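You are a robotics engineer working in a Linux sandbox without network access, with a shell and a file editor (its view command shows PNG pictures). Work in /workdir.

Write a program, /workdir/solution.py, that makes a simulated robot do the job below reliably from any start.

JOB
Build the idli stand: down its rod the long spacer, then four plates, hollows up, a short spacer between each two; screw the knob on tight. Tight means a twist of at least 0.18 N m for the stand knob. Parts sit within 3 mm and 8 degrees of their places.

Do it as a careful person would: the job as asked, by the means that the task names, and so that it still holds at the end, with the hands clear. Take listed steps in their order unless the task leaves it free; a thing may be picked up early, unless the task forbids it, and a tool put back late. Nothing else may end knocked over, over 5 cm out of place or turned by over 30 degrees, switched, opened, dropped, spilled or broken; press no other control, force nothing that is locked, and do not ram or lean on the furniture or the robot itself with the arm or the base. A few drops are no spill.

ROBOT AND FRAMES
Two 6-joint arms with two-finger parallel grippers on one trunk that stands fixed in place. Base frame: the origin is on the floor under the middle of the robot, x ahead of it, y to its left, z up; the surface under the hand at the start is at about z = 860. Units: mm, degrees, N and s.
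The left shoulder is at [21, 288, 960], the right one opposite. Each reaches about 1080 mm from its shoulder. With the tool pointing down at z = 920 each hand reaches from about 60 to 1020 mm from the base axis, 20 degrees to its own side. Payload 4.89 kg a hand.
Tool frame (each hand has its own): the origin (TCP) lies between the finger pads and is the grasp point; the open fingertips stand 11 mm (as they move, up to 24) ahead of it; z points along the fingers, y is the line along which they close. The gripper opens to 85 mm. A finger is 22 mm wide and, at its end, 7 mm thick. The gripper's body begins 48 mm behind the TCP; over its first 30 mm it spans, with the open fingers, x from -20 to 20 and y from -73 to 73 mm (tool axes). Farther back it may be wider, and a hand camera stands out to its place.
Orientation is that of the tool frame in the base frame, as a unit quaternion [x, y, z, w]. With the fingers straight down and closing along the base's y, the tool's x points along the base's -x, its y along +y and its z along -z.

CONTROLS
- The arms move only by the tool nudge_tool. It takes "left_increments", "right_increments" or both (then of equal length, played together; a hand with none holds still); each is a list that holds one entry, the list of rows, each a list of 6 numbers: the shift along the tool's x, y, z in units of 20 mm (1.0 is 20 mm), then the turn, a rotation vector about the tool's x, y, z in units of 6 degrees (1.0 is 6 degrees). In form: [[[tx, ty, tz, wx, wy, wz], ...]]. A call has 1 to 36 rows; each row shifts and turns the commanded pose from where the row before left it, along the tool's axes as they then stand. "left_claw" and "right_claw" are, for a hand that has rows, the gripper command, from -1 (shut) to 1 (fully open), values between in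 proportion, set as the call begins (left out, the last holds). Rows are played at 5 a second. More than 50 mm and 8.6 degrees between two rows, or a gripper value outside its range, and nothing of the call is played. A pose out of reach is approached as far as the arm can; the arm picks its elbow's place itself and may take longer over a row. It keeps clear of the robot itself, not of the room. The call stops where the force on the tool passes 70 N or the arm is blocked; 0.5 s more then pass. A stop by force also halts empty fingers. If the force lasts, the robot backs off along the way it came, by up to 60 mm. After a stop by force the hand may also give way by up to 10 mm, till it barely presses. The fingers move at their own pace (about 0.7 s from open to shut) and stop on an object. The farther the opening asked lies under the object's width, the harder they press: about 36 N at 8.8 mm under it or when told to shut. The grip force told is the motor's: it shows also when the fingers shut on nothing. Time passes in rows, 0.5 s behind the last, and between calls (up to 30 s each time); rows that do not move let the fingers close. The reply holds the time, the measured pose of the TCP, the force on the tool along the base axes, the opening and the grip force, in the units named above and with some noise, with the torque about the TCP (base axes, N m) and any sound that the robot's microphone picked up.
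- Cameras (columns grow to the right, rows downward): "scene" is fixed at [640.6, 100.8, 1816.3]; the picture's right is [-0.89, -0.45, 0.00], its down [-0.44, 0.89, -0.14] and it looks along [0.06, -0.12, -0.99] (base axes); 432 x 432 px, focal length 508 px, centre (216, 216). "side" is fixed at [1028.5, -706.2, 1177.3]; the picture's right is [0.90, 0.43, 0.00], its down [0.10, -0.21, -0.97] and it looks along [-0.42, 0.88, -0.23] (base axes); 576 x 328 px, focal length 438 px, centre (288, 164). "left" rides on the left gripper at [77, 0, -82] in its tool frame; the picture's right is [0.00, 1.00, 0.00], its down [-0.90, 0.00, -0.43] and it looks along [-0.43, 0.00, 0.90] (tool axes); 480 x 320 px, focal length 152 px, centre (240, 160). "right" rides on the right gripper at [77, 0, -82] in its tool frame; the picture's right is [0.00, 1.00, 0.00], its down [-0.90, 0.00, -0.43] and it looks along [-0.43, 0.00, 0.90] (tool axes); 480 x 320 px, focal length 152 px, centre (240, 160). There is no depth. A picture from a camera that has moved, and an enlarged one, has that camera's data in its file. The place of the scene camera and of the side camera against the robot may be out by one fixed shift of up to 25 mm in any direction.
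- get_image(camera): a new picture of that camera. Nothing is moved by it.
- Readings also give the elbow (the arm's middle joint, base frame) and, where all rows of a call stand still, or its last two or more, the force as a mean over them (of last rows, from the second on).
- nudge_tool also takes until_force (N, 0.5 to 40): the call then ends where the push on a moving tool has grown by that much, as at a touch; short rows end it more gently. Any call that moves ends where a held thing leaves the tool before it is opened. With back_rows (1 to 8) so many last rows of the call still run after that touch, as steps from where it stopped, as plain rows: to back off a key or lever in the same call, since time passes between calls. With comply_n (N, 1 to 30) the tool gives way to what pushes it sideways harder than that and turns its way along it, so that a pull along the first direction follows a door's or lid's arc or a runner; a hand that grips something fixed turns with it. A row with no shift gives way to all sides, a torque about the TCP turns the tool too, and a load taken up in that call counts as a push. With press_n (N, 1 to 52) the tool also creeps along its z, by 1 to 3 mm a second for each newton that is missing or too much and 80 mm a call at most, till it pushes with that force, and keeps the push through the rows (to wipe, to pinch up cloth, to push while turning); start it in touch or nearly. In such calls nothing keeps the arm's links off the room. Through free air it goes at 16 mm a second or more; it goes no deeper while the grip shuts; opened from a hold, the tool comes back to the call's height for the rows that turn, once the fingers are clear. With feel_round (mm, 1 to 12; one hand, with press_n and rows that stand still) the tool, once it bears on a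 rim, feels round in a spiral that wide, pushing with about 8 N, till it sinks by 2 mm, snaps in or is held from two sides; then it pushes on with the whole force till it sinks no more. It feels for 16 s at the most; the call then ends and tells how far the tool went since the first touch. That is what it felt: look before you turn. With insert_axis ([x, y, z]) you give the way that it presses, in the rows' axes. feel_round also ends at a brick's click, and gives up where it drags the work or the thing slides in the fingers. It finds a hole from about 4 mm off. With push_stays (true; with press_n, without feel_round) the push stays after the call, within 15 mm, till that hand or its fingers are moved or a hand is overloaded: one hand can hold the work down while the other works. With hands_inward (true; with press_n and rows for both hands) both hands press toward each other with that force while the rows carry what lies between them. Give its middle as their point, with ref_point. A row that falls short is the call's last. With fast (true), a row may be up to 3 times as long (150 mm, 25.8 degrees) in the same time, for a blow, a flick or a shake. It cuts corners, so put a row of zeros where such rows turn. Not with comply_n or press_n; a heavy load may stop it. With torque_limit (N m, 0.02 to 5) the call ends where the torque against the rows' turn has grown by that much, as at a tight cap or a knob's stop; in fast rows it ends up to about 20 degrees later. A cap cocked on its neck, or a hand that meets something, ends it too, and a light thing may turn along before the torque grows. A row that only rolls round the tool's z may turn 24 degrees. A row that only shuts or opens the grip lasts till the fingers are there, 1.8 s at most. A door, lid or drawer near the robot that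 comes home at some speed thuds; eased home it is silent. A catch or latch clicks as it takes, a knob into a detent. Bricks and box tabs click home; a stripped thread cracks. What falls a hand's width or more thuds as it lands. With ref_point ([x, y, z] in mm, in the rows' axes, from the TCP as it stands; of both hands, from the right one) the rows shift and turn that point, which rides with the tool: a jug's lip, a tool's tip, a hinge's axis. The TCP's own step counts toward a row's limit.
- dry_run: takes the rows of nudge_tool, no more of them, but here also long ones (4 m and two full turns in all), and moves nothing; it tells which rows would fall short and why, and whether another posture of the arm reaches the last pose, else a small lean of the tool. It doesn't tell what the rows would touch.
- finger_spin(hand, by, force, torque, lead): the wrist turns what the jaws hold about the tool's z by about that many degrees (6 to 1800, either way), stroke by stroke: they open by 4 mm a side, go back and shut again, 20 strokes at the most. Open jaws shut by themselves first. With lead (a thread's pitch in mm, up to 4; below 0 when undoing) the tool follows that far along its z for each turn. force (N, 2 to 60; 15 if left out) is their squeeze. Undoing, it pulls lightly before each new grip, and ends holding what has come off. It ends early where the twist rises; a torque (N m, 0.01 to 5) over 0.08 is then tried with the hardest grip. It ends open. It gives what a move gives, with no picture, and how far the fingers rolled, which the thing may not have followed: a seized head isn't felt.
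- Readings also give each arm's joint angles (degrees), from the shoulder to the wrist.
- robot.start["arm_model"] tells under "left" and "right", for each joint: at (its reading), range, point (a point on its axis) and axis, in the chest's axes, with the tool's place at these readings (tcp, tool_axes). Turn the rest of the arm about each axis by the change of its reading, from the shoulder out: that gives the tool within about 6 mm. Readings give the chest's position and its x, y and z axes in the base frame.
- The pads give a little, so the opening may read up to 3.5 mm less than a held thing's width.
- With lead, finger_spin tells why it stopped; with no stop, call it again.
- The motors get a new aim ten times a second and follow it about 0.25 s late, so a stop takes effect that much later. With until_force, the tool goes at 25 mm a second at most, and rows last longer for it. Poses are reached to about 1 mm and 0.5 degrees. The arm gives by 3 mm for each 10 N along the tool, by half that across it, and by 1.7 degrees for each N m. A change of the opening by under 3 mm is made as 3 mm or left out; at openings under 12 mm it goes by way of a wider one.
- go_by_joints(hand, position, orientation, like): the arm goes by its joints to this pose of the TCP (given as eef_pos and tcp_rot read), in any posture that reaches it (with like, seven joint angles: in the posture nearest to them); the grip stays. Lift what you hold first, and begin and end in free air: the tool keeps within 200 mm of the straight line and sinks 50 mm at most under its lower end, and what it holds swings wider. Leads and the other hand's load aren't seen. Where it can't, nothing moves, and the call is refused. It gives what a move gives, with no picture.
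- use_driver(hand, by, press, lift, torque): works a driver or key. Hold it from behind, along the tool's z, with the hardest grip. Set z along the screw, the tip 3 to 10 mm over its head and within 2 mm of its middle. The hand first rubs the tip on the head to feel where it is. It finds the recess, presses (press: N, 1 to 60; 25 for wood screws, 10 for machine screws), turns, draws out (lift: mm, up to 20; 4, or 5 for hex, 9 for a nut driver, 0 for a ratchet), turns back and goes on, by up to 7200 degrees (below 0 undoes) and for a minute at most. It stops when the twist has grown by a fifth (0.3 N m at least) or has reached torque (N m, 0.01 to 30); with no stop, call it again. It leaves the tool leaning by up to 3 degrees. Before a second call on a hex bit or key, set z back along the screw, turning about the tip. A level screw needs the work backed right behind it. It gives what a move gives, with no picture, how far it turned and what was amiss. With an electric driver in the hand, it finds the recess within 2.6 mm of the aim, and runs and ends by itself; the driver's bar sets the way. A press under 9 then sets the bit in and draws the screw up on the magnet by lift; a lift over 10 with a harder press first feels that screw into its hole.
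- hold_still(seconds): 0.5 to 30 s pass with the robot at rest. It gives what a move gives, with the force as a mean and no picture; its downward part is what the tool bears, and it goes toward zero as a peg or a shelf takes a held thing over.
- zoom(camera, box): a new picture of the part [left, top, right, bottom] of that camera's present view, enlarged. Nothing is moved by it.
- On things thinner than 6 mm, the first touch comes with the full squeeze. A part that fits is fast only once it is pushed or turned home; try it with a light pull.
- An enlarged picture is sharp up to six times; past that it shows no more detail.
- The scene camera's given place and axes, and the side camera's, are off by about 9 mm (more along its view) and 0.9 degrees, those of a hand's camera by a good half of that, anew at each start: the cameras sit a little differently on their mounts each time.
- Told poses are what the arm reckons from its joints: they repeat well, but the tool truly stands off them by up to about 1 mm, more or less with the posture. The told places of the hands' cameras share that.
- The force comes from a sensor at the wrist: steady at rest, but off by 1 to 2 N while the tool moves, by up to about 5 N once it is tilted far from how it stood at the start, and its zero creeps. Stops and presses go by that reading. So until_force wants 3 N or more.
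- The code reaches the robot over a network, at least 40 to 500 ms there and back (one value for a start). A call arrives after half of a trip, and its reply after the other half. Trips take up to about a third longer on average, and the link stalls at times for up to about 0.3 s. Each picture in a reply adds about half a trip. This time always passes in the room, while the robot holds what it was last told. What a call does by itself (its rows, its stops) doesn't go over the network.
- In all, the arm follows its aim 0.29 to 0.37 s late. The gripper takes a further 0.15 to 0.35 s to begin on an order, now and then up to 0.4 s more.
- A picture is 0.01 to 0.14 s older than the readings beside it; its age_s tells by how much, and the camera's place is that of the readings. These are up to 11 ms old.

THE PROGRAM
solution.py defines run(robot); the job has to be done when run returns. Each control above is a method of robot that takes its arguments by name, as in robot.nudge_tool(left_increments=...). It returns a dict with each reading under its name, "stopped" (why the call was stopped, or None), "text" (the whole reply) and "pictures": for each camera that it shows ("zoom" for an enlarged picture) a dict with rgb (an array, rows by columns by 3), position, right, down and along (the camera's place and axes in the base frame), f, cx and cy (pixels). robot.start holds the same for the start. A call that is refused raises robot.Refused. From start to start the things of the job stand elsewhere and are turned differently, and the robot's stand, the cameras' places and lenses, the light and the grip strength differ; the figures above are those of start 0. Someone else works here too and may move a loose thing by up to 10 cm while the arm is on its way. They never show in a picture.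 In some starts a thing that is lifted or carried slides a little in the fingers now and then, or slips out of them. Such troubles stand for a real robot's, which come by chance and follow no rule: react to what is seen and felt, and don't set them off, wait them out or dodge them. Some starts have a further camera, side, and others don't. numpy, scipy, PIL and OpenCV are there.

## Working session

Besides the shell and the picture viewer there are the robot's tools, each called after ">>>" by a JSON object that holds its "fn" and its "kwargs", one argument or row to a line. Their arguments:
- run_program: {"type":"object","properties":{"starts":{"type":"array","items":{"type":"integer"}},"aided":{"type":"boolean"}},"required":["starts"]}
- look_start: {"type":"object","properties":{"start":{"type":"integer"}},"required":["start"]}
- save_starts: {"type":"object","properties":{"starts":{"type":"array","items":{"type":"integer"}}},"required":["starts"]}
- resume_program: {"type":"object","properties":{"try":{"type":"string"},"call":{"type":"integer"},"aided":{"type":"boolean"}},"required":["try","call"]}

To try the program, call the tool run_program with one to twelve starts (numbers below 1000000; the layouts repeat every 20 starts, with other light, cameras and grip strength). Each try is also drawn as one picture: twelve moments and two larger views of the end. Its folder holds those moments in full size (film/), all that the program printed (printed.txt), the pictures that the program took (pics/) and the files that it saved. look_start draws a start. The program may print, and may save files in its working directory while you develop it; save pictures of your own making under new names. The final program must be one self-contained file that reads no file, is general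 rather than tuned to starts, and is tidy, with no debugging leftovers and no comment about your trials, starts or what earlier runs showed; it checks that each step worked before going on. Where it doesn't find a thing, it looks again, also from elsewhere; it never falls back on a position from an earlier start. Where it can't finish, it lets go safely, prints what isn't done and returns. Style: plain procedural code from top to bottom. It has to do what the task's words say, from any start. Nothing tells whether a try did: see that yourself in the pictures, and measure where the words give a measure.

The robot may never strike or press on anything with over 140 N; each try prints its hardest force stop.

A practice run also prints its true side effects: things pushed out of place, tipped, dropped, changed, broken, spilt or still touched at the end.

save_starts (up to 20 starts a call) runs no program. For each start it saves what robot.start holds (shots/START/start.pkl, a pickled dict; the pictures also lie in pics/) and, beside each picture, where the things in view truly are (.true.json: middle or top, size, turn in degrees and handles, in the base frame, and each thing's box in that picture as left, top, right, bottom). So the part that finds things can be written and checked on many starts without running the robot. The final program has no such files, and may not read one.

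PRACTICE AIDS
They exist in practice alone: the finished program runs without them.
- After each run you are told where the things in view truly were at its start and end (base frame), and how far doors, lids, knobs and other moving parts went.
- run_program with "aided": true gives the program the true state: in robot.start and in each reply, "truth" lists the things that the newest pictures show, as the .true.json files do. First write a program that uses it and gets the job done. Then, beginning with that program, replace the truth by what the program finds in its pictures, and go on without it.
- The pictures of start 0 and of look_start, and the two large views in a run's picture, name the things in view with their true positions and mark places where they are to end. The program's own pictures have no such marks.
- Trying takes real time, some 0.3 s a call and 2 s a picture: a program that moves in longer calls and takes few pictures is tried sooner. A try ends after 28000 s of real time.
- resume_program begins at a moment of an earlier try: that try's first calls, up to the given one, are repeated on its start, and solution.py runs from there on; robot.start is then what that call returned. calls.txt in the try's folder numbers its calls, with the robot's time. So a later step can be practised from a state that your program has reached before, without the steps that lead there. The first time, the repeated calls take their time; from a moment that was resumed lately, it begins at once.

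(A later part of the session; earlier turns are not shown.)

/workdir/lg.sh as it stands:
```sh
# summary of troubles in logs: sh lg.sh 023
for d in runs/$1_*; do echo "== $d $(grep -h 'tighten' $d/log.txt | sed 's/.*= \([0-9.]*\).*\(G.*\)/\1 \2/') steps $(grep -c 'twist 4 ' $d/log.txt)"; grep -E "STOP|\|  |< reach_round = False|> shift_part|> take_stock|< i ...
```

```bash
cd /workdir && sh lg.sh 027 | cut -c1-130
```

```text
== runs/027_start200 0.32 G30.7  steps 7
 286 694 !! STOP stopped in row 5 (right hand): the held thing left the tool
 395 963 > shift_part knob@[ 730.1 -200.9 882.3] lean0.0 fit1.43
== runs/027_start201 0.33 G40.6  steps 7
 235 575 < reach_round = False 
 246 601 > take_stock 
 355 842 > inspect_dish [750.4 49.8 940.1]
 363 865 > shift_part short spacer@[772.2 38.2 948.1] lean88.6 fit0.81
 367 904 < reach_round = False 
 370 910 > take_stock 
 477 1146 > inspect_dish [750.1 50.2 940.1]
 486 1170 > shift_part short spacer@[772.1 38.5 948. ] lean87.8 fit0.81
 492 1222 < reach_round = False 
 495 1229 > take_stock 
 603 1472 > inspect_dish [750.5 49.5 940.1]
 612 1496 > shift_part short spacer@[772.3 38.5 946.9] lean88.6 fit0.82
 618 1549 < reach_round = False 
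 621 1555 > take_stock 
 726 1773 > inspect_dish [750.1 50.1 940.1]
 735 1802 > shift_part short spacer@[771.8 39. 948.1] lean87.8 fit0.81
 741 1850 < reach_round = False 
 744 1857 > take_stock 
 850 2084 > inspect_dish [750.4 49.4 940.1]
 859 2111 > shift_part short spacer@[772. 39.2 948.2] lean87.8 fit0.80
 871 2175 > take_stock 
1086 2697 > shift_part knob@[ 754.8 -161.9 882.1] lean0.0 fit1.39
== runs/027_start202 0.36 G39.6  steps 17
== runs/027_start203 0.33 G31.0  steps 9
 340 764 > shift_part knob@[ 635.6 -210.7 873.9] lean177.2 fit1.19
 364 830 > shift_part knob@[568.2 -89.5 874.8] lean92.2 fit1.23
== runs/027_start204 0.34 G43.4  steps 7
 146 274 > inspect_dish [600.5 0.8 880. ]
 153 287 > inspect_dish [ 750.7 -174.7 880. ]
 160 333 > inspect_dish [600.3 175.6 880. ]
 167 378 > inspect_dish [750.7 0.4 880. ]
 175 429 > inspect_dish [750.7 175.3 880. ]
 303 760 !! STOP stopped in row 8 (right hand): the held thing left the tool
 310 772 > shift_part long spacer@[608.3 -72.1 875.4] lean89.2 fit1.07
 378 945 < in_hand = None 
 378 945 < thread = False 
 586 1431 < in_hand = None 
 586 1431 < thread = False 
 631 1545 > shift_part knob@[ 469.9 -141.9 873.4] lean179.3 fit1.37
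 655 1612 > shift_part knob@[ 476.8 -186.6 873.8] lean92.0 fit1.41
== runs/027_start205 0.31 G35.1  steps 10
== runs/027_start206 0.32 G38.9  steps 12
 127 300 !! STOP stopped in row 8 (right hand): the held thing left the tool
 173 424 < reach_round = False 
 184 452 > take_stock 
== runs/027_start207 0.32 G37.2  steps 4
 388 792 > shift_part knob@[615.2 44.3 874.2] lean0.0 fit1.04
== runs/027_start208 0.32 G40.8  steps 6
 150 351 !! STOP stopped in row 5 (right hand): the held thing left the tool
 201 498 !! STOP stopped in row 9 (right hand): the held thing left the tool
 201 498 | heard: thud, thud
 208 508 > take_stock 
 303 710 > shift_part short spacer@[604.3 378.7 874.5] lean57.9 fit0.92
 307 730 < reach_round = False 
 316 747 > take_stock 
 408 942 > shift_part short spacer@[603.8 378.4 874.2] lean57.4 fit0.91
 412 960 < reach_round = False 
 421 977 > shift_part short spacer@[603.5 378.8 874.2] lean59.0 fit0.76
 425 996 < reach_round = False 
 434 1013 > shift_part short spacer@[603.2 378.7 874.1] lean58.6 fit0.80
 438 1031 < reach_round = False 
 447 1049 > shift_part short spacer@[604.3 378.5 873.6] lean58.7 fit0.79
 451 1067 < reach_round = False 
 460 1084 > shift_part short spacer@[603.8 383.4 868.6] lean62.9 fit0.80
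 464 1103 < reach_round = False 
 473 1121 > shift_part short spacer@[604.2 378.6 874.1] lean58.1 fit0.81
 477 1144 < reach_round = False 
 486 1164 > take_stock 
 580 1370 > shift_part short spacer@[604. 378.4 873.8] lean57.4 fit0.73
 584 1389 < reach_round = False 
 593 1406 > shift_part short spacer@[602.9 384.6 870.8] lean61.0 fit0.72
 597 1425 < reach_round = False 
 606 1442 > take_stock 
 691 1622 > shift_part short spacer@[ 432.9 -163.3 868.7] lean87.2 fit1.10
== runs/027_start209 0.31 G27.0  steps 15
 266 594 !! STOP stopped in row 8 (right hand): the held thing left the tool
```

```bash
cd /workdir && F='grep -vE fit_loose|enlist.*False|inspect.=.False|twist.4'; echo 201; grep -E "^ ?(22[5-9]|23[0-9]|24[0-6]|35[5-9]|36[0-9]|370|85[0-9]|86[0-9]|87[01]) " runs/027_start201/log.txt | cut -c1-220;  awk '$1>246 && $1<356' runs/027_start201/log.txt | $F | cut -c1-150;  awk '$1>871 && $1<1010' runs/027_start201/log.txt | $F | cut -c1-150
```

```text
201
 230   555   - fit_near hub = hub@[751.1  49.8 939.1] lean0.0 fit1.01  
 230   555 < is_seated = True  
 230   555 - next_part short spacer = short spacer@[711.6 -92.1 875.1] lean0.0 fit1.40  
 230   555 - plan_threading short spacer@[711.6 -92.1 875.1] lean0.0 fit1.40 = (<right [704.4 -98.1 894.5  40.   45. ] way[ 0.  0. 35.] w16 g29 sc42>,<right [746.4  41.6 978.5  60.   45. ] way[ 0.  0. 35.] w16 g29 sc43>)
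 230   555 > pick_up  short spacer@[711.6 -92.1 875.1] lean0.0 fit1.40 <right [704.4 -98.1 894.5  40.   45. ] way[ 0.  0. 35.] w16 g29 sc42>
 230   555   > reach_round  short spacer@[711.6 -92.1 875.1] lean0.0 fit1.40 <right [704.4 -98.1 894.5  40.   45. ] way[ 0.  0. 35.] w16 g29 sc42>
 234   575     - feel [704.4 -98.1 929.5  40.   45. ] = 2.08 at[704.3 -98.  931.6] F[ 1.5 -0.4  1.1] Tz0.08 op40.8 G0.0 
 235   575     - fit_near short spacer = short spacer@[708.3 -90.  875.1] lean0.0 fit0.12  
 235   575   < reach_round = False  
 237   580   - feel [704.3 -98.  966.6  40.   45. ] = 0.11 at[704.6 -98.2 966.2] F[ 1.4 -0.8  0.7] Tz0.07 op40.8 G0.2 
 238   582 < pick_up = False  
 238   582 > set_down  right
 238   582 < set_down = None  
 238   582 > track_down  short spacer [711.6 -92.1 875.1]
 238   582   > inspect  [711.6 -92.1 875.1] short spacer
 246   601     - fit_loose long spacer = long spacer@[702.2 -79.9 876.6] lean87.9 fit0.09  
 246   601     - fit_loose short spacer = short spacer@[704.2 -92.8 875.1] lean95.8 fit0.13  
 246   601     - fit_loose knob = knob@[707.4 -95.  882.2] lean59.7 fit0.12  
 246   601     - enlist knob@[707.4 -95.  882.2] lean59.7 fit0.12 = False  
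 246   601   < inspect = False  
 246   601   > take_stock 
 355   842       - fit_loose long spacer = long spacer@[662.5 578.8 871.4] lean15.0 fit0.34  
 355   842       - fit_loose short spacer = short spacer@[660.8 565.7 869.2] lean90.0 fit0.53  
 355   842       - fit_loose knob = knob@[680.8 547.3 872.2] lean90.7 fit0.35  
 355   842       - enlist short spacer@[660.8 565.7 869.2] lean90.0 fit0.53 = False  
 355   842     < inspect = False  
 355   842     > inspect_dish  [750.4  49.8 940.1]
 363   865       - fit_loose long spacer = long spacer@[716.1  82.1 947.4] lean58.6 fit0.63  9s
 363   865       - fit_loose short spacer = short spacer@[772.2  38.2 948.1] lean88.6 fit0.81  8s
 363   865       - fit_loose knob = knob@[712.9  19.3 945.7] lean109.9 fit0.50  20s
 363   865       - enlist short spacer@[772.2  38.2 948.1] lean88.6 fit0.81 = True  
 363   865     < inspect_dish = None  36s
 363   865     - map_clutter [..] = None 2961 
 363   865   < take_stock = None  51s
 363   865 < track_down = None  52s
 363   865 - next_part short spacer = short spacer@[772.2  38.2 948.1] lean88.6 fit0.81  
 363   865 > shift_part  short spacer@[772.2  38.2 948.1] lean88.6 fit0.81
 363   865   - plan_shift short spacer@[772.2  38.2 948.1] lean88.6 fit0.81 = (<left [772.2  38.2 966.1 -59.3   0. ] way[ 0.  0. 35.] w14 g27 sc24>,<left [ 706.8  230.4  898.1 -165.     0. ] way[ 0.  0. 35.] w14 g27 sc38
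 363   865   > pick_up  short spacer@[772.2  38.2 948.1] lean88.6 fit0.81 <left [772.2  38.2 966.1 -59.3   0. ] way[ 0.  0. 35.] w14 g27 sc24>
 363   865     > reach_round  short spacer@[772.2  38.2 948.1] lean88.6 fit0.81 <left [772.2  38.2 966.1 -59.3   0. ] way[ 0.  0. 35.] w14 g27 sc24>
 366   904       - feel [ 772.2   38.2 1001.1  -59.3    0. ] = 0.34 at[ 772.2   39.4 1002.3] F[ 0.3 -0.5 -0.6] Tz-0.01 op40.0 G0.1 
 367   904       - fit_near short spacer = short spacer@[770.   48.9 948.1] lean88.6 fit0.34  
 367   904     < reach_round = False  
 369   908     - feel [ 772.2   38.4 1036.4  -59.3    0. ] = 0.19 at[ 772.3   39.1 1037. ] F[ 0.  -1.3 -0.7] Tz-0.03 op40.0 G0.1 
 370   910   < pick_up = False  
 370   910   > set_down  left <left [ 706.8  230.4  898.1 -165.     0. ] way[ 0.  0. 35.] w14 g27 sc38>
 370   910   < set_down = None  
 370   910   > track_down  short spacer [772.2  38.2 948.1]
 370   910     > inspect  [772.2  38.2 948.1] short spacer
 370   910     < inspect = False  
 370   910     > take_stock 
 850  2084         - fit_loose long spacer = long spacer@[ 647.  -580.2  866.9] lean92.8 fit0.32  
 850  2084         - fit_loose short spacer = short spacer@[ 643.9 -563.8  862.9] lean78.0 fit0.38  
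 850  2084         - fit_loose knob = knob@[ 634.1 -566.2  876.2] lean130.9 fit0.22  
 850  2084         - enlist short spacer@[ 643.9 -563.8  862.9] lean78.0 fit0.38 = False  
 850  2084       < inspect = False  
 850  2084       > inspect_dish  [750.4  49.4 940.1]
 859  2111         - fit_loose long spacer = long spacer@[716.2  82.8 946.3] lean60.0 fit0.63  9s
 859  2111         - fit_loose short spacer = short spacer@[772.   39.2 948.2] lean92.2 fit0.80  8s
 859  2111         - fit_loose knob = knob@[777.7  43.8 951.2] lean87.1 fit0.54  23s
 859  2111         - enlist short spacer@[772.   39.2 948.2] lean87.8 fit0.80 = True  
 859  2111       < inspect_dish = None  40s
 859  2111       - map_clutter [..] = None 3123 
 859  2111     < take_stock = None  55s
 859  2111   < track_down = None  55s
 859  2111 < shift_part = None  57s
 859  2111 - next_part short spacer = short spacer@[772.   39.2 948.2] lean87.8 fit0.80  
 859  2111 > shift_part  short spacer@[772.   39.2 948.2] lean87.8 fit0.80
 859  2111   - plan_shift short spacer@[772.   39.2 948.2] lean87.8 fit0.80 = (<right [765.3  46.4 970.1 132.8 -45. ] way[ 0.  0. 35.] w18 g31 sc13>,<right [697.3 232.9 902.1 165.  -45. ] way[ 0.  0. 35.] w18 g31 sc54>,[
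 859  2111   > pick_up  short spacer@[772.   39.2 948.2] lean87.8 fit0.80 <right [765.3  46.4 970.1 132.8 -45. ] way[ 0.  0. 35.] w18 g31 sc13>
 859  2111     > reach_round  short spacer@[772.   39.2 948.2] lean87.8 fit0.80 <right [765.3  46.4 970.1 132.8 -45. ] way[ 0.  0. 35.] w18 g31 sc13>
 863  2159       - feel [ 765.3   46.4 1005.1  132.8  -45. ] = 0.28 at[ 764.4   45.4 1005.4] F[0.4 3.3 1.8] Tz-0.22 op43.5 G0.0 
 864  2159       - fit_near short spacer = short spacer@[766.3  39.2 948.2] lean87.8 fit0.58  
 867  2165       - feel [759.5  46.5 970.1 132.8 -45. ] = 0.17 at[759.4  45.7 970.4] F[0.2 3.2 1.3] Tz-0.21 op30.8 G0.0 
 867  2165     < reach_round = True  
 870  2174     - feel [ 759.5   46.3 1005.1  132.8  -45. ] = 0.25 at[ 758.3   46.5 1005.1] F[0.2 3.  0.4] Tz-0.22 op30.8 G0.1 
 871  2175   < pick_up = False  
 871  2175   > set_down  right <right [697.3 232.9 902.1 165.  -45. ] way[ 0.  0. 35.] w18 g31 sc54>
 871  2175   < set_down = None  
 871  2175   > track_down  short spacer [766.3  39.2 948.2]
 871  2175     > inspect  [766.3  39.2 948.2] short spacer
 871  2175     < inspect = False  
 871  2175     > take_stock 
 276   647     - trace_board [..] = True (array([823.8,  50.4]), array([260., 149.])) 
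 276   647     - trace_front [..] = None 396.823486328125 
 285   672     - fit_near rod = rod@[ 750.4   49.8 1021.1] lean0.0 fit0.78  
 285   672     > inspect  [ 714.3 -159.8  875.1] short spacer
 292   692       - enlist short spacer@[ 714.6 -159.8  875.1] lean0.0 fit1.10 = True  
 292   692     < inspect = True  
 292   692     > inspect  [ 754.3 -161.6  882.1] knob
 298   704       - enlist knob@[ 754.8 -161.7  882.1] lean0.0 fit1.36 = True  
 298   704     < inspect = True  
 298   704     > inspect  [ 899.5 -124.6  880.1] plate
 306   726       - fit_near plate = plate@[ 899.8 -124.8  880.8] lean0.3 fit1.56  
 306   726       - enlist plate@[ 899.8 -124.8  880.1] lean0.0 fit1.56 = True  
 306   726     < inspect = True  
 306   726     > inspect  [900.4 225.4 880.1] plate
 315   754       - fit_near plate = plate@[900.4 224.8 880.1] lean0.3 fit1.57  
 315   754       - enlist plate@[900.4 224.8 880.1] lean0.0 fit1.57 = True  
 315   754     < inspect = True  
 315   754     > inspect  [686.8 384.4 894.1]
 321   766     > inspect  [546.8 780.4 894.1]
 327   780     > inspect  [720.8 388.4 894.1]
 333   794     > inspect  [ 642.8 -535.6  894.1]
 340   810     > inspect  [ 636.8 -567.6  894.1]
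 346   820     > inspect  [668.8 566.4 894.1]
 355   842     > inspect_dish  [750.4  49.8 940.1]
 901  2216       - trace_board [..] = True (array([822.8,  50.4]), array([150., 260.])) 
 901  2216       - trace_front [..] = None 396.823486328125 
 910  2242       - fit_near rod = rod@[ 752.7   52.4 1021.1] lean0.0 fit0.67  
 910  2242       > inspect  [900.4 224.7 880.1] plate
 918  2261         - fit_near plate = plate@[900.2 225.  880.7] lean0.3 fit1.84  
 918  2261         - enlist plate@[900.2 225.  880.1] lean0.0 fit1.84 = True  
 918  2261       < inspect = True  
 918  2261       > inspect  [ 899.5 -124.5  880.1] plate
 927  2286         - fit_near plate = plate@[ 899.5 -124.6  881.1] lean0.1 fit1.64  
 927  2286         - enlist plate@[ 899.5 -124.6  880.1] lean0.0 fit1.64 = True  
 927  2286       < inspect = True  
 927  2286       > inspect  [ 754.7 -161.9  882.1] knob
 933  2298         - enlist knob@[ 754.8 -161.9  882.1] lean0.0 fit1.39 = True  
 933  2298       < inspect = True  
 933  2298       > inspect  [ 714.6 -159.9  875.1] short spacer
 939  2312         - enlist short spacer@[ 714.7 -159.1  875.1] lean0.0 fit1.17 = True  
 939  2312       < inspect = True  
 939  2312       > inspect  [684.8 386.4 894.1]
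 946  2332       > inspect  [720.8 386.4 894.1]
 952  2345       > inspect  [728.8 -19.6 894.1]
 961  2370         - enlist short spacer@[728.6 -19.6 875.1] lean0.0 fit1.24 = True  
 961  2370       < inspect = True  
 961  2370       - map_clutter [..] = None 3137 
 961  2370     < take_stock = None  11s
 961  2370   < track_down = None  11s
 961  2370 < shift_part = None  14s
 961  2370 - next_part short spacer = short spacer@[728.6 -19.6 875.1] lean0.0 fit1.24  
 961  2370 - plan_threading short spacer@[728.6 -19.6 875.1] lean0.0 fit1.24 = (<left [ 723.9  -27.8  894.5 -300.    45. ] way[-19.4 -33.7  38.9] w16 
 961  2370 > pick_up  short spacer@[728.6 -19.6 875.1] lean0.0 fit1.24 <left [ 723.9  -27.8  894.5 -300.    45. ] way[-19.4 -33.7  38.9] w16 g29 sc53>
 961  2370   > reach_round  short spacer@[728.6 -19.6 875.1] lean0.0 fit1.24 <left [ 723.9  -27.8  894.5 -300.    45. ] way[-19.4 -33.7  38.9] w16 g29
 966  2399     - feel [ 704.4  -61.5  933.4 -300.    45. ] = 0.26 at[705.2 -61.6 932.4] F[ 0.6 -0.3  1.2] Tz0.10 op40.0 G0.0 
 967  2399     - fit_near short spacer = short spacer@[728.6 -20.2 875.1] lean0.0 fit1.48  
 970  2406     - feel [ 723.9  -28.3  894.5 -300.    45. ] = 0.35 at[725.1 -28.7 893.3] F[-0.1 -1.3  0.3] Tz0.07 op28.8 G0.1 
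 970  2406   < reach_round = True  
 972  2412   - feel [ 704.7  -62.1  933.2 -300.    45. ] = 0.25 at[705.1 -62.  932. ] F[ 0.5 -1.1  0.5] Tz0.10 op14.8 G41.3 
 973  2415 < pick_up = True  
 973  2415 > thread  short spacer <left [ 743.4   50.8  978.5 -350.    45. ] way[ 0.  0. 35.] w16 g29 sc43>
 977  2420   - fit_near rod = rod@[ 752.2   52.3 1021.1] lean0.0 fit0.73  
 977  2420   > in_hand left
 978  2420     - fit_near short spacer = short spacer@[ 690.7    5.2 1064.9] lean0.0 fit1.27  
 978  2420   < in_hand = [-12.5  -0.1  25.5]  
 981  2430   - feel [ 743.3   50.5  971.9 -350.    45. ] = 5.73 at[743.7  50.4 977.6] F[ 0.  -1.8  1.8] Tz0.17 op14.8 G40.8 
 981  2430   - lower_on_rod 978.88 = -1.28 at[743.7  50.4 977.6] F[ 0.  -1.8  1.8] Tz0.17 op14.8 G40.8 
 983  2435   - feel [ 708.6   44.3 1013.  -350.    45. ] = 0.11 at[ 708.9   44.7 1012.7] F[-0.1 -0.5 -0.6] Tz0.05 op28.8 G0.2 
 983  2435 < thread = True  
 983  2435 > is_seated  short spacer
 992  2457   - fit_near short spacer = short spacer@[752.8  52.1 958.1] lean0.0 fit1.01  
 992  2457 < is_seated = True  
 992  2457 - next_part plate = plate@[900.2 225.  880.1] lean0.0 fit1.84  
 992  2457 - plan_threading plate@[900.2 225.  880.1] lean0.0 fit1.84 = (<left [892.1 229.7 906.  -30.   45. ] way[ 0.  0. 35.] w18 g31 sc-1>,<left [7
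 992  2457 > pick_up  plate@[900.2 225.  880.1] lean0.0 fit1.84 <left [892.1 229.7 906.  -30.   45. ] way[ 0.  0. 35.] w18 g31 sc-1>
 992  2457   > reach_round  plate@[900.2 225.  880.1] lean0.0 fit1.84 <left [892.1 229.7 906.  -30.   45. ] way[ 0.  0. 35.] w18 g31 sc-1>
 995  2469     - feel [892.1 229.7 941.  -30.   45. ] = 0.09 at[892.4 229.6 940.7] F[-0.9 -0.6 -0.1] Tz0.11 op42.8 G0.1 
 996  2469     - fit_near hub = hub@[899.9 224.8 880.1] lean0.0 fit1.37  
 999  2475     - feel [891.8 229.5 906.  -30.   45. ] = 0.09 at[892.1 229.5 905.7] F[-0.8 -1.2  0.2] Tz0.16 op30.8 G0.0 
 999  2475   < reach_round = True  
1001  2480   - feel [891.8 229.5 941.  -30.   45. ] = 0.12 at[892.  229.7 940.4] F[-0.9 -1.2 -1.3] Tz0.15 op17.5 G41.1 
1002  2484 < pick_up = True  
1002  2484 > thread  plate <left [748.1  60.2 996.  -60.   45. ] way[ 0.  0. 35.] w18 g31 sc43>
1006  2489   - fit_near rod = rod@[ 752.5   52.7 1021.1] lean0.0 fit1.22  
1006  2489   > in_hand left
1007  2489     - fit_near hub = hub@[ 656.5  147.5 1058.7] lean0.0 fit1.44  
1008  2489   < in_hand = [-14.3  -0.5  26.3]  
```

```bash
cd /workdir && F='grep -vE fit_loose|enlist.*False|inspect.=.False|twist.4'; echo 204; awk '$1>40 && $1<300' runs/027_start204/log.txt | $F | cut -c1-130; awk '($1>370 && $1<381)||($1>580&&$1<588)' runs/027_start204/log.txt | cut -c1-150; echo 208;  awk '$1>208 && $1<317' runs/027_start208/log.txt | $F | cut -c1-150; awk '$1>606 && $1<692' runs/027_start208/log.txt | $F | cut -c1-150
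```

```text
204
  43    68   - fit_near rod = rod@[ 600.5    0.8 1021. ] lean0.0 fit0.79  
  43    68   > inspect  [ 749. -175.  883.] plate
  50    85     - fit_near plate = plate@[ 750.7 -174.7  881. ] lean0.3 fit1.85  
  50    85     - enlist plate@[ 750.7 -174.7  880. ] lean0.0 fit1.85 = True  
  50    85   < inspect = True  
  50    85   > inspect  [ 597. -455.  883.] plate
  56    96     - fit_near plate = plate@[ 588.9 -442.3  877.6] lean1.6 fit0.26  
  56    96   > inspect  [601. 175. 883.] plate
  63   107     - fit_near plate = plate@[600.3 175.6 881.2] lean0.1 fit1.67  
  63   107     - enlist plate@[600.3 175.6 880. ] lean0.0 fit1.67 = True  
  63   107   < inspect = True  
  63   107   > inspect  [749.   1. 883.] plate
  71   128     - fit_near plate = plate@[750.7   0.4 881. ] lean0.4 fit1.65  
  71   128     - enlist plate@[750.7   0.4 880. ] lean0.0 fit1.65 = True  
  71   128   < inspect = True  
  71   128   > inspect  [749. 175. 883.] plate
  77   140     - fit_near plate = plate@[750.7 175.3 881. ] lean0.1 fit1.54  
  77   140     - enlist plate@[750.7 175.3 880. ] lean0.0 fit1.54 = True  
  77   140   < inspect = True  
  77   140   > inspect  [565. -89. 894.]
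  84   154     - enlist short spacer@[565.6 -89.6 875. ] lean0.0 fit1.67 = True  
  84   154   < inspect = True  
  84   154   > inspect  [ 585. -209.  894.]
  90   163     - enlist short spacer@[ 583.8 -209.6  875. ] lean0.0 fit1.54 = True  
  90   163   < inspect = True  
  90   163   > inspect  [ 565. -151.  894.]
  96   172     - enlist short spacer@[ 565.8 -149.8  875. ] lean0.0 fit1.59 = True  
  96   172   < inspect = True  
  96   172   > inspect  [625. -89. 894.]
 102   181     - enlist long spacer@[625.6 -89.9 881. ] lean0.0 fit1.57 = True  
 102   181   < inspect = True  
 102   181   > inspect  [533. 335. 894.]
 109   194   > inspect  [ 513. -533.  894.]
 116   207   > inspect  [ 355. -579.  894.]
 122   218   > inspect  [571. 339. 894.]
 129   230   > inspect  [ 771. -621.  894.]
 138   253   > inspect  [ 879. -355.  894.]
 146   274   > inspect_dish  [600.5   0.8 880. ]
 153   287   < inspect_dish = None  37s
 153   287   > inspect_dish  [ 750.7 -174.7  880. ]
 160   333   < inspect_dish = None  38s
 160   333   > inspect_dish  [600.3 175.6 880. ]
 167   378   < inspect_dish = None  39s
 167   378   > inspect_dish  [750.7   0.4 880. ]
 175   429   < inspect_dish = None  39s
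 175   429   > inspect_dish  [750.7 175.3 880. ]
 181   470   < inspect_dish = None  37s
 181   470   > inspect  [ 666.5    0.8 1021. ]
 187   508   > inspect  [ 647.1   47.4 1021. ]
 193   517   > inspect  [ 600.5   66.8 1021. ]
 199   527   > inspect  [ 553.8   47.4 1021. ]
 205   537   > inspect  [ 534.5    0.8 1021. ]
 211   556   > inspect  [ 553.8  -45.9 1021. ]
 218   579   > inspect  [ 600.5  -65.2 1021. ]
 224   599   > inspect  [ 647.1  -45.9 1021. ]
 230   610   - map_clutter [..] = None 2799 
 260   651   > inspect  [ 835. -745.  894.]
 268   673   > inspect  [517. 523. 894.]
 275   690   > inspect  [ 251. -685.  894.]
 282   707   > inspect  [ 687. -735.  894.]
 288   722   > inspect  [ 471. -145.  894.]
 294   733     - enlist knob@[ 469.9 -141.9  873.4] lean179.3 fit1.37 = True  
 294   733   < inspect = True  
 294   733   - map_clutter [..] = None 2305 
 294   733 < take_stock = None  269s
 294   733 - next_part long spacer = long spacer@[625.6 -89.9 881. ] lean0.0 fit1.57  269s
 294   733 - plan_threading long spacer@[625.6 -89.9 881. ] lean0.0 fit1.57 = (<right [616.8 -97.3 905.1  40.   50. ] way[ 0.  0. 
 294   733 > pick_up  long spacer@[625.6 -89.9 881. ] lean0.0 fit1.57 <right [616.8 -97.3 905.1  40.   50. ] way[ 0.  0. 35.] w16 
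 294   733   > reach_round  long spacer@[625.6 -89.9 881. ] lean0.0 fit1.57 <right [616.8 -97.3 905.1  40.   50. ] way[ 0.  0. 35.
 297   749     - feel [616.8 -97.3 940.1  40.   50. ] = 0.21 at[616.7 -97.4 941.1] F[ 1.1 -0.9 -2.7] Tz0.15 op41.2 G0.0 
 298   749     - fit_near long spacer = long spacer@[625.6 -89.8 881. ] lean0.0 fit1.65  
 371   935   - feel [748.9  -8.6 941.2  80.   45. ] = 0.15 at[749.1  -8.2 941.8] F[ 1.8 -0.7 -3.5] Tz0.17 op16.8 G43.7 
 372   938 < pick_up = True  
 372   938 > thread  plate <right [595.7  -8.  936.   60.   45. ] way[ 0.  0. 35.] w18 g31 sc43>
 376   945   - fit_near rod = rod@[ 600.6    0.2 1021. ] lean0.0 fit0.94  
 376   945   > in_hand right
 377   945     - fit_near hub = hub@[ 563.9 -132.8 1052.4] lean0.0 fit1.54  
 378   945   < in_hand = None  
 378   945 < thread = False  
 378   945 > set_down  right
 380   957   - feel [748.9  -8.6 941.2  80.   45. ] = 0.23 at[748.7  -9.  942.2] F[ 1.4 -0.2 -2.6] Tz0.15 op16.4 G43.8 
 584  1431   - fit_near rod = rod@[ 599.8    0.2 1021. ] lean0.0 fit0.81  
 584  1431   > in_hand right
 585  1431     - fit_near hub = hub@[ 566.  -131.6 1051.1] lean0.0 fit1.47  
 586  1431   < in_hand = None  
 586  1431 < thread = False  
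 586  1431 > set_down  right
208
 238   555     - trace_board [..] = True (array([723.2,  50.6]), array([260., 149.])) 
 238   555     - trace_front [..] = None 303.16217041015625 
 245   570     - fit_near rod = rod@[ 650.2   50.2 1021.2] lean0.0 fit0.87  
 245   570     > inspect  [ 646.2 -198.8  882.2] knob
 252   584       - enlist knob@[ 645.9 -197.7  882.2] lean0.0 fit1.27 = True  
 252   584     < inspect = True  4s
 252   584     > inspect  [ 596.  -156.6  875.2] short spacer
 258   597       - enlist short spacer@[ 595.8 -156.5  875.2] lean0.0 fit1.54 = True  
 258   597     < inspect = True  4s
 258   597     > inspect  [614.  -99.6 875.2] short spacer
 264   609       - enlist short spacer@[613.9 -99.8 875.2] lean0.0 fit1.47 = True  
 264   609     < inspect = True  
 264   609     > inspect  [800.2 225.2 880.2] plate
 273   635       - fit_near plate = plate@[800.2 224.9 880.8] lean0.1 fit1.71  
 273   635       - enlist plate@[800.2 224.9 880.2] lean0.0 fit1.71 = True  
 273   635     < inspect = True  
 273   635     > inspect  [ 799.2 -124.6  880.2] plate
 282   664       - fit_near plate = plate@[ 799.6 -124.6  881.5] lean0.2 fit1.61  
 282   664       - enlist plate@[ 799.6 -124.6  880.2] lean0.0 fit1.61 = True  
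 282   664     < inspect = True  
 282   664     > inspect  [650.2 225.1 880.2] plate
 289   681       - fit_near plate = plate@[650.  225.1 881. ] lean0.3 fit1.89  
 289   681       - enlist plate@[650.  225.1 880.2] lean0.0 fit1.89 = True  
 289   681     < inspect = True  
 289   681     > inspect  [ 434.2 -165.4  894.2]
 296   696     > inspect  [592.2 384.6 894.2]
 303   710       - enlist short spacer@[604.3 378.7 874.5] lean57.9 fit0.92 = True  
 303   710     < inspect = True  
 303   710     - map_clutter [..] = None 2855 
 303   710   < take_stock = None  16s
 303   710 < track_down = None  17s
 303   710 - next_part short spacer = short spacer@[604.3 378.7 874.5] lean57.9 fit0.92  
 303   710 > shift_part  short spacer@[604.3 378.7 874.5] lean57.9 fit0.92
 303   710   - plan_shift short spacer@[604.3 378.7 874.5] lean57.9 fit0.92 = (<left [ 600.4  377.4  892.1 -161.2  -15. ] way[ 0.  0. 35.] w21 g34 sc-
 303   710   > pick_up  short spacer@[604.3 378.7 874.5] lean57.9 fit0.92 <left [ 600.4  377.4  892.1 -161.2  -15. ] way[ 0.  0. 35.] w21 g34 sc-3>
 303   710     > reach_round  short spacer@[604.3 378.7 874.5] lean57.9 fit0.92 <left [ 600.4  377.4  892.1 -161.2  -15. ] way[ 0.  0. 35.] w21 g34 sc
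 306   730       - feel [ 600.4  377.4  927.1 -161.2  -15. ] = 0.21 at[600.4 377.4 926. ] F[ 0.7 -0.2  0.3] Tz0.01 op45.2 G0.1 
 307   730       - fit_near short spacer = short spacer@[608.8 373.6 874.5] lean57.9 fit0.25  
 307   730     < reach_round = False  
 309   736     - feel [ 600.4  377.4  961.9 -161.2  -15. ] = 0.19 at[600.4 377.5 960.9] F[ 0.9  0.1 -0.2] Tz-0.01 op45.2 G0.2 
 310   738   < pick_up = False  
 310   738   > set_down  left <left [ 474.1  357.5  892.1 -165.   -15. ] way[ 0.  0. 35.] w21 g34 sc39>
 310   738   < set_down = None  
 310   738   > track_down  short spacer [604.3 378.7 874.5]
 310   738     > inspect  [604.3 378.7 874.5] short spacer
 316   747     > take_stock 
 635  1488       - trace_board [..] = True (array([723.2,  50.6]), array([260., 149.])) 
 635  1488       - trace_front [..] = None 303.16217041015625 
 642  1503       - fit_near rod = rod@[ 650.1   50.5 1021.2] lean0.0 fit0.85  
 642  1503       > inspect  [650.  225.  880.2] plate
 648  1513         - fit_near plate = plate@[650.  224.8 880.3] lean0.3 fit1.90  
 648  1513         - enlist plate@[650.  224.8 880.2] lean0.0 fit1.90 = True  
 648  1513       < inspect = True  
 648  1513       > inspect  [ 799.6 -124.3  880.2] plate
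 657  1539         - fit_near plate = plate@[ 799.6 -124.7  882.2] lean0.2 fit1.49  
 657  1539         - enlist plate@[ 799.6 -124.7  880.2] lean0.0 fit1.49 = True  
 657  1539       < inspect = True  
 657  1539       > inspect  [800.2 225.2 880.2] plate
 666  1567         - fit_near plate = plate@[800.2 225.2 880.9] lean0.1 fit1.71  
 666  1567         - enlist plate@[800.2 225.2 880.2] lean0.0 fit1.71 = True  
 666  1567       < inspect = True  
 666  1567       > inspect  [613.9 -99.3 875.2] short spacer
 673  1584         - enlist short spacer@[613.9 -99.6 875.2] lean0.0 fit1.55 = True  
 673  1584       < inspect = True  
 673  1584       > inspect  [ 596.  -156.6  875.2] short spacer
 679  1594         - enlist short spacer@[ 596.  -156.8  875.2] lean0.0 fit1.47 = True  
 679  1594       < inspect = True  4s
 679  1594       > inspect  [ 646.5 -198.2  882.2] knob
 685  1607         - enlist knob@[ 646.3 -198.1  882.2] lean0.0 fit1.35 = True  
 685  1607       < inspect = True  4s
 685  1607       > inspect  [ 434.2 -165.4  894.2]
 691  1622         - enlist short spacer@[ 432.9 -163.3  868.7] lean87.2 fit1.10 = True  
 691  1622       < inspect = True  
 691  1622       - map_clutter [..] = None 2986 
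 691  1622     < take_stock = None  16s
 691  1622   < track_down = None  17s
 691  1622 < shift_part = None  20s
 691  1622 - next_part short spacer = short spacer@[ 432.9 -163.3  868.7] lean87.2 fit1.10  
 691  1622 > shift_part  short spacer@[ 432.9 -163.3  868.7] lean87.2 fit1.10
 691  1622   - plan_shift short spacer@[ 432.9 -163.3  868.7] lean87.2 fit1.10 = (<right [ 423.3 -149.8  884.   305.7   60. ] way[ 0.  0. 35.] w16 g29
 691  1622   > pick_up  short spacer@[ 432.9 -163.3  868.7] lean87.2 fit1.10 <right [ 423.3 -149.8  884.   305.7   60. ] way[ 0.  0. 35.] w16 g29 sc16
 691  1622     > reach_round  short spacer@[ 432.9 -163.3  868.7] lean87.2 fit1.10 <right [ 423.3 -149.8  884.   305.7   60. ] way[ 0.  0. 35.] w16 g2
```

```bash
cd /workdir && ls && wc -l src/*.py final.py dev.py && cat src/d_find.py
```

```text
build.sh
calt.py
data
dev.py
e1.py
e10.py
e11.py
e12.py
e2.py
e3.py
e4.py
e5.py
e6.py
e7.py
e8.py
e9.py
final.py
kin.py
ld.py
lg.sh
lib0.py
meas.py
mkjobs.py
mont.py
ortho.py
pics
plan0.py
prep.py
resume_hook.txt
runs
shots
solution.py
src
src_v1
src_v2
src_v3
start0
summ.py
t.py
t_board.py
t_clut.py
t_cm.py
t_dbg.py
t_hand.py
t_plan.py
t_shift.py
t_wide.py
v
   283 src/a_base.py
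   162 src/b_map.py
   136 src/c_fit.py
   168 src/d_find.py
   236 src/e_plan.py
   279 src/f_act.py
  1270 final.py
    61 dev.py
  2595 total


# ---------------------------------------------------------------- finding the parts

def lean_of(part):
    """Degrees by which a part is off standing upright."""
    return np.degrees(np.arccos(np.clip(part.axis[2], -1, 1)))


def reach_of(part):
    """The radius of a part's footprint."""
    size = SIZES[part.kind]
    return size.radius if lean_of(part) < 8 else np.hypot(size.radius, size.half)


def stacked(job):
    return job.done.count("plate")


def top_deck(job):
    """The middle of the top plate's deck, or of the bare foot's top."""
    return job.rod + (FOOT - ROD + 30 * stacked(job)) * UP


def seat_of(job, kind):
    """Where the middle of the next part belongs."""
    height = sum(SIZES[below].half - SIZES[below].mouth for below in job.done)
    return job.rod + (FOOT - ROD + height - SIZES[kind].mouth) * UP


def missing(job, *kinds):
    found = job.done + [part.kind for part in job.parts]
    return any(found.count(kind) < ORDER.count(kind) for kind in kinds)


def enlist(job, part):
    """Adds a part that was seen to the loose parts, if it is a new one. Returns whether it is."""
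    if part.fit < 0.7 or not missing(job, part.kind) or apart(part.middle, job.rod) < 12:
        return False
    if any(apart(part.middle, other.middle) < 12 for other in job.parts):
        return False
    if "spacer" in part.kind and part.axis[2] < 0:
        part.axis = -part.axis
    resting = floor_at(job, part.middle) + SIZES[part.kind].half
    part.fallen = lean_of(part) > 5 or abs(part.middle[2] - resting) > 3
    if not part.fallen:
        part.middle, part.axis = np.r_[part.middle[:2], resting], UP
    job.parts.append(part)
    return True


def find_small(job, pictures, spots):
    """Adds the small part that fits some pictures best on one of some spots. Returns whether a new one lies there."""
    for part in job.parts:
        spots = spots[apart(spots, part.middle) > 14]
    if not (pictures and len(spots)):
        return False
    parts = [fit_loose(pictures, kind, spots) for kind in SMALL]
    return enlist(job, max(parts, key=lambda part: part.fit * np.sqrt(part.length)))


def inspect(job, spot, kind=None, reach=12):
    """Takes a close look at a spot where a plate, or else any small part, may lie. Returns whether a new part does."""
    if kind == "plate":
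        middle = np.r_[spot[:2], floor_at(job, spot, 30) + 12]
        pictures = look_round(job, middle, 170)
        return bool(pictures) and enlist(job, fit_near(pictures, kind, middle, (14, 14, 5), may_tilt=True))
    spot = np.r_[spot[:2], floor_at(job, spot)]
    spots = spot + lattice((reach, reach, 8 * (abs(off_board(job, spot)) < reach + 13)), 2.0)
    return find_small(job, look_round(job, spot + 12 * UP, 100), spots[apart(spots, job.rod) > 50])


def inspect_dish(job, middle):
    """Looks for a small part that has fallen into a plate or onto the foot, given the middle of its deck."""
    spots = middle + lattice((60, 60, 12), 2.0)
    spots = spots[(np.abs(apart(spots, middle) - 38) < 22) & (spots[:, 2] < middle[2] + 3)]
    find_small(job, look_round(job, middle + 8 * UP, 170), spots)


def survey(job, shift):
    """Pictures of the counter round the board, or shifted from there, with their bare surfaces marked."""
    pictures = []
    for arm in job.arms:
        own = []
        for x, y, heading, tilt in ((-280, 330, 110, 0), (-120, 200, 150, 0), (-30, 160, 100, 10), (-110, 60, 70, 40),
                                    (30, 120, 50, 25), (-170, 150, 45, 5), (-150, 330, 70, 15)):
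            target = np.r_[job.middle + shift + [x, -y * arm.side], job.counter]
            own.append(overlook(job, arm, target, heading * arm.side, tilt))
        if arm.counter is None:
            calibrate(job, arm, own)
            own = [with_lens(picture, arm.lens) for picture in own]
        pictures += own
    job.counter = np.mean([arm.counter for arm in job.arms])
    mark_bare(job, pictures)
    if not any(shift):
        trace_board(job, pictures)
        trace_front(job, pictures)
    return pictures


def find_stand(job, pictures, former):
    """Finds the rod's tip, where it was before, or by way of the foot or the top plate. Returns whether it did."""
    foot = round_patches(job, pictures, [job.counter + BOARD + 8], 45, 51)
    stack = round_patches(job, pictures, [job.counter + BOARD + FOOT + 33 + 30 * max(stacked(job) - 1, 0)], 66, 72)
    for spot in [*former, *foot[:0 if stacked(job) else 4], *stack[:4]]:
        guess = np.r_[spot[:2], floor_at(job, spot, 20) + ROD]
        close = look_round(job, guess, 50)
        tip = fit_near(close, "rod", guess, (12, 12, 0)) if close else None
        if tip is not None and tip.fit > 0.5:
            job.rod = tip.middle
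            return True
    return False


def find_parts(job, pictures, empty):
    """Looks closely at whatever may be one of the missing parts, but for the spots that are known to be empty."""
    board = job.counter + BOARD
    for spot in round_patches(job, pictures, [board + 15], 66, 72)[:12]:
        plates = [part.middle for part in job.parts if part.kind == "plate"]
        if missing(job, "plate") and min(apart(spot, middle) for middle in plates + [job.rod]) > 90:
            inspect(job, spot, "plate")
    limit = len(empty) + 6
    for spot in round_patches(job, pictures, [board + 4, board + 14, board + 26], 6, 18):
        known = [(job.rod, 48)] + [(part.middle, reach_of(part)) for part in job.parts] + [(seen, 8) for seen in empty]
        new = all(apart(spot, middle) > radius for middle, radius in known)
        if new and len(empty) < limit and missing(job, *SMALL) and not inspect(job, spot):
            empty.append(spot)


def search_nooks(job):
    """Looks for missing small parts in the plates, and on and round the foot."""
    for deck in [top_deck(job)] + [part.middle for part in job.parts if part.kind == "plate"]:
        if missing(job, *SMALL):
            inspect_dish(job, deck)
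    for heading in range(0, 360, 45):
        if missing(job, *SMALL):
            inspect(job, job.rod + 66 * direction(heading), reach=26)


def take_stock(job):
    """Finds the stand, the loose parts and the clutter anew, from further places while something is missing."""
    former_rod, former_parts = [] if job.rod is None else [job.rod], job.parts
    job.rod, job.parts, pictures, empty = None, [], [], []
    for shift in ((0, 0), (-90, -120), (-90, 120), (-90, -400), (-90, 400)):
        pictures += survey(job, np.array(shift))
        if job.rod is None and not find_stand(job, pictures, former_rod):
            continue
        while former_parts:
            part = former_parts.pop()
            inspect(job, part.middle, part.kind)
        find_parts(job, pictures, empty)
        if not any(shift):
            search_nooks(job)
        map_clutter(job, pictures)
        if not missing(job, *SIZES):
            break
    if job.rod is None:
        raise GiveUp("the stand was not found")


def next_part(job, kind):
    """The loose part of a kind to take next: one that has fallen, or else the nearest to the stand."""
    if not any(part.kind == kind for part in job.parts):
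        take_stock(job)
    parts = [part for part in job.parts if part.kind == kind]
    if not parts:
        raise GiveUp(f"no {kind} was found")
    return min(parts, key=lambda part: (not part.fallen, apart(part.middle, job.rod)))
```

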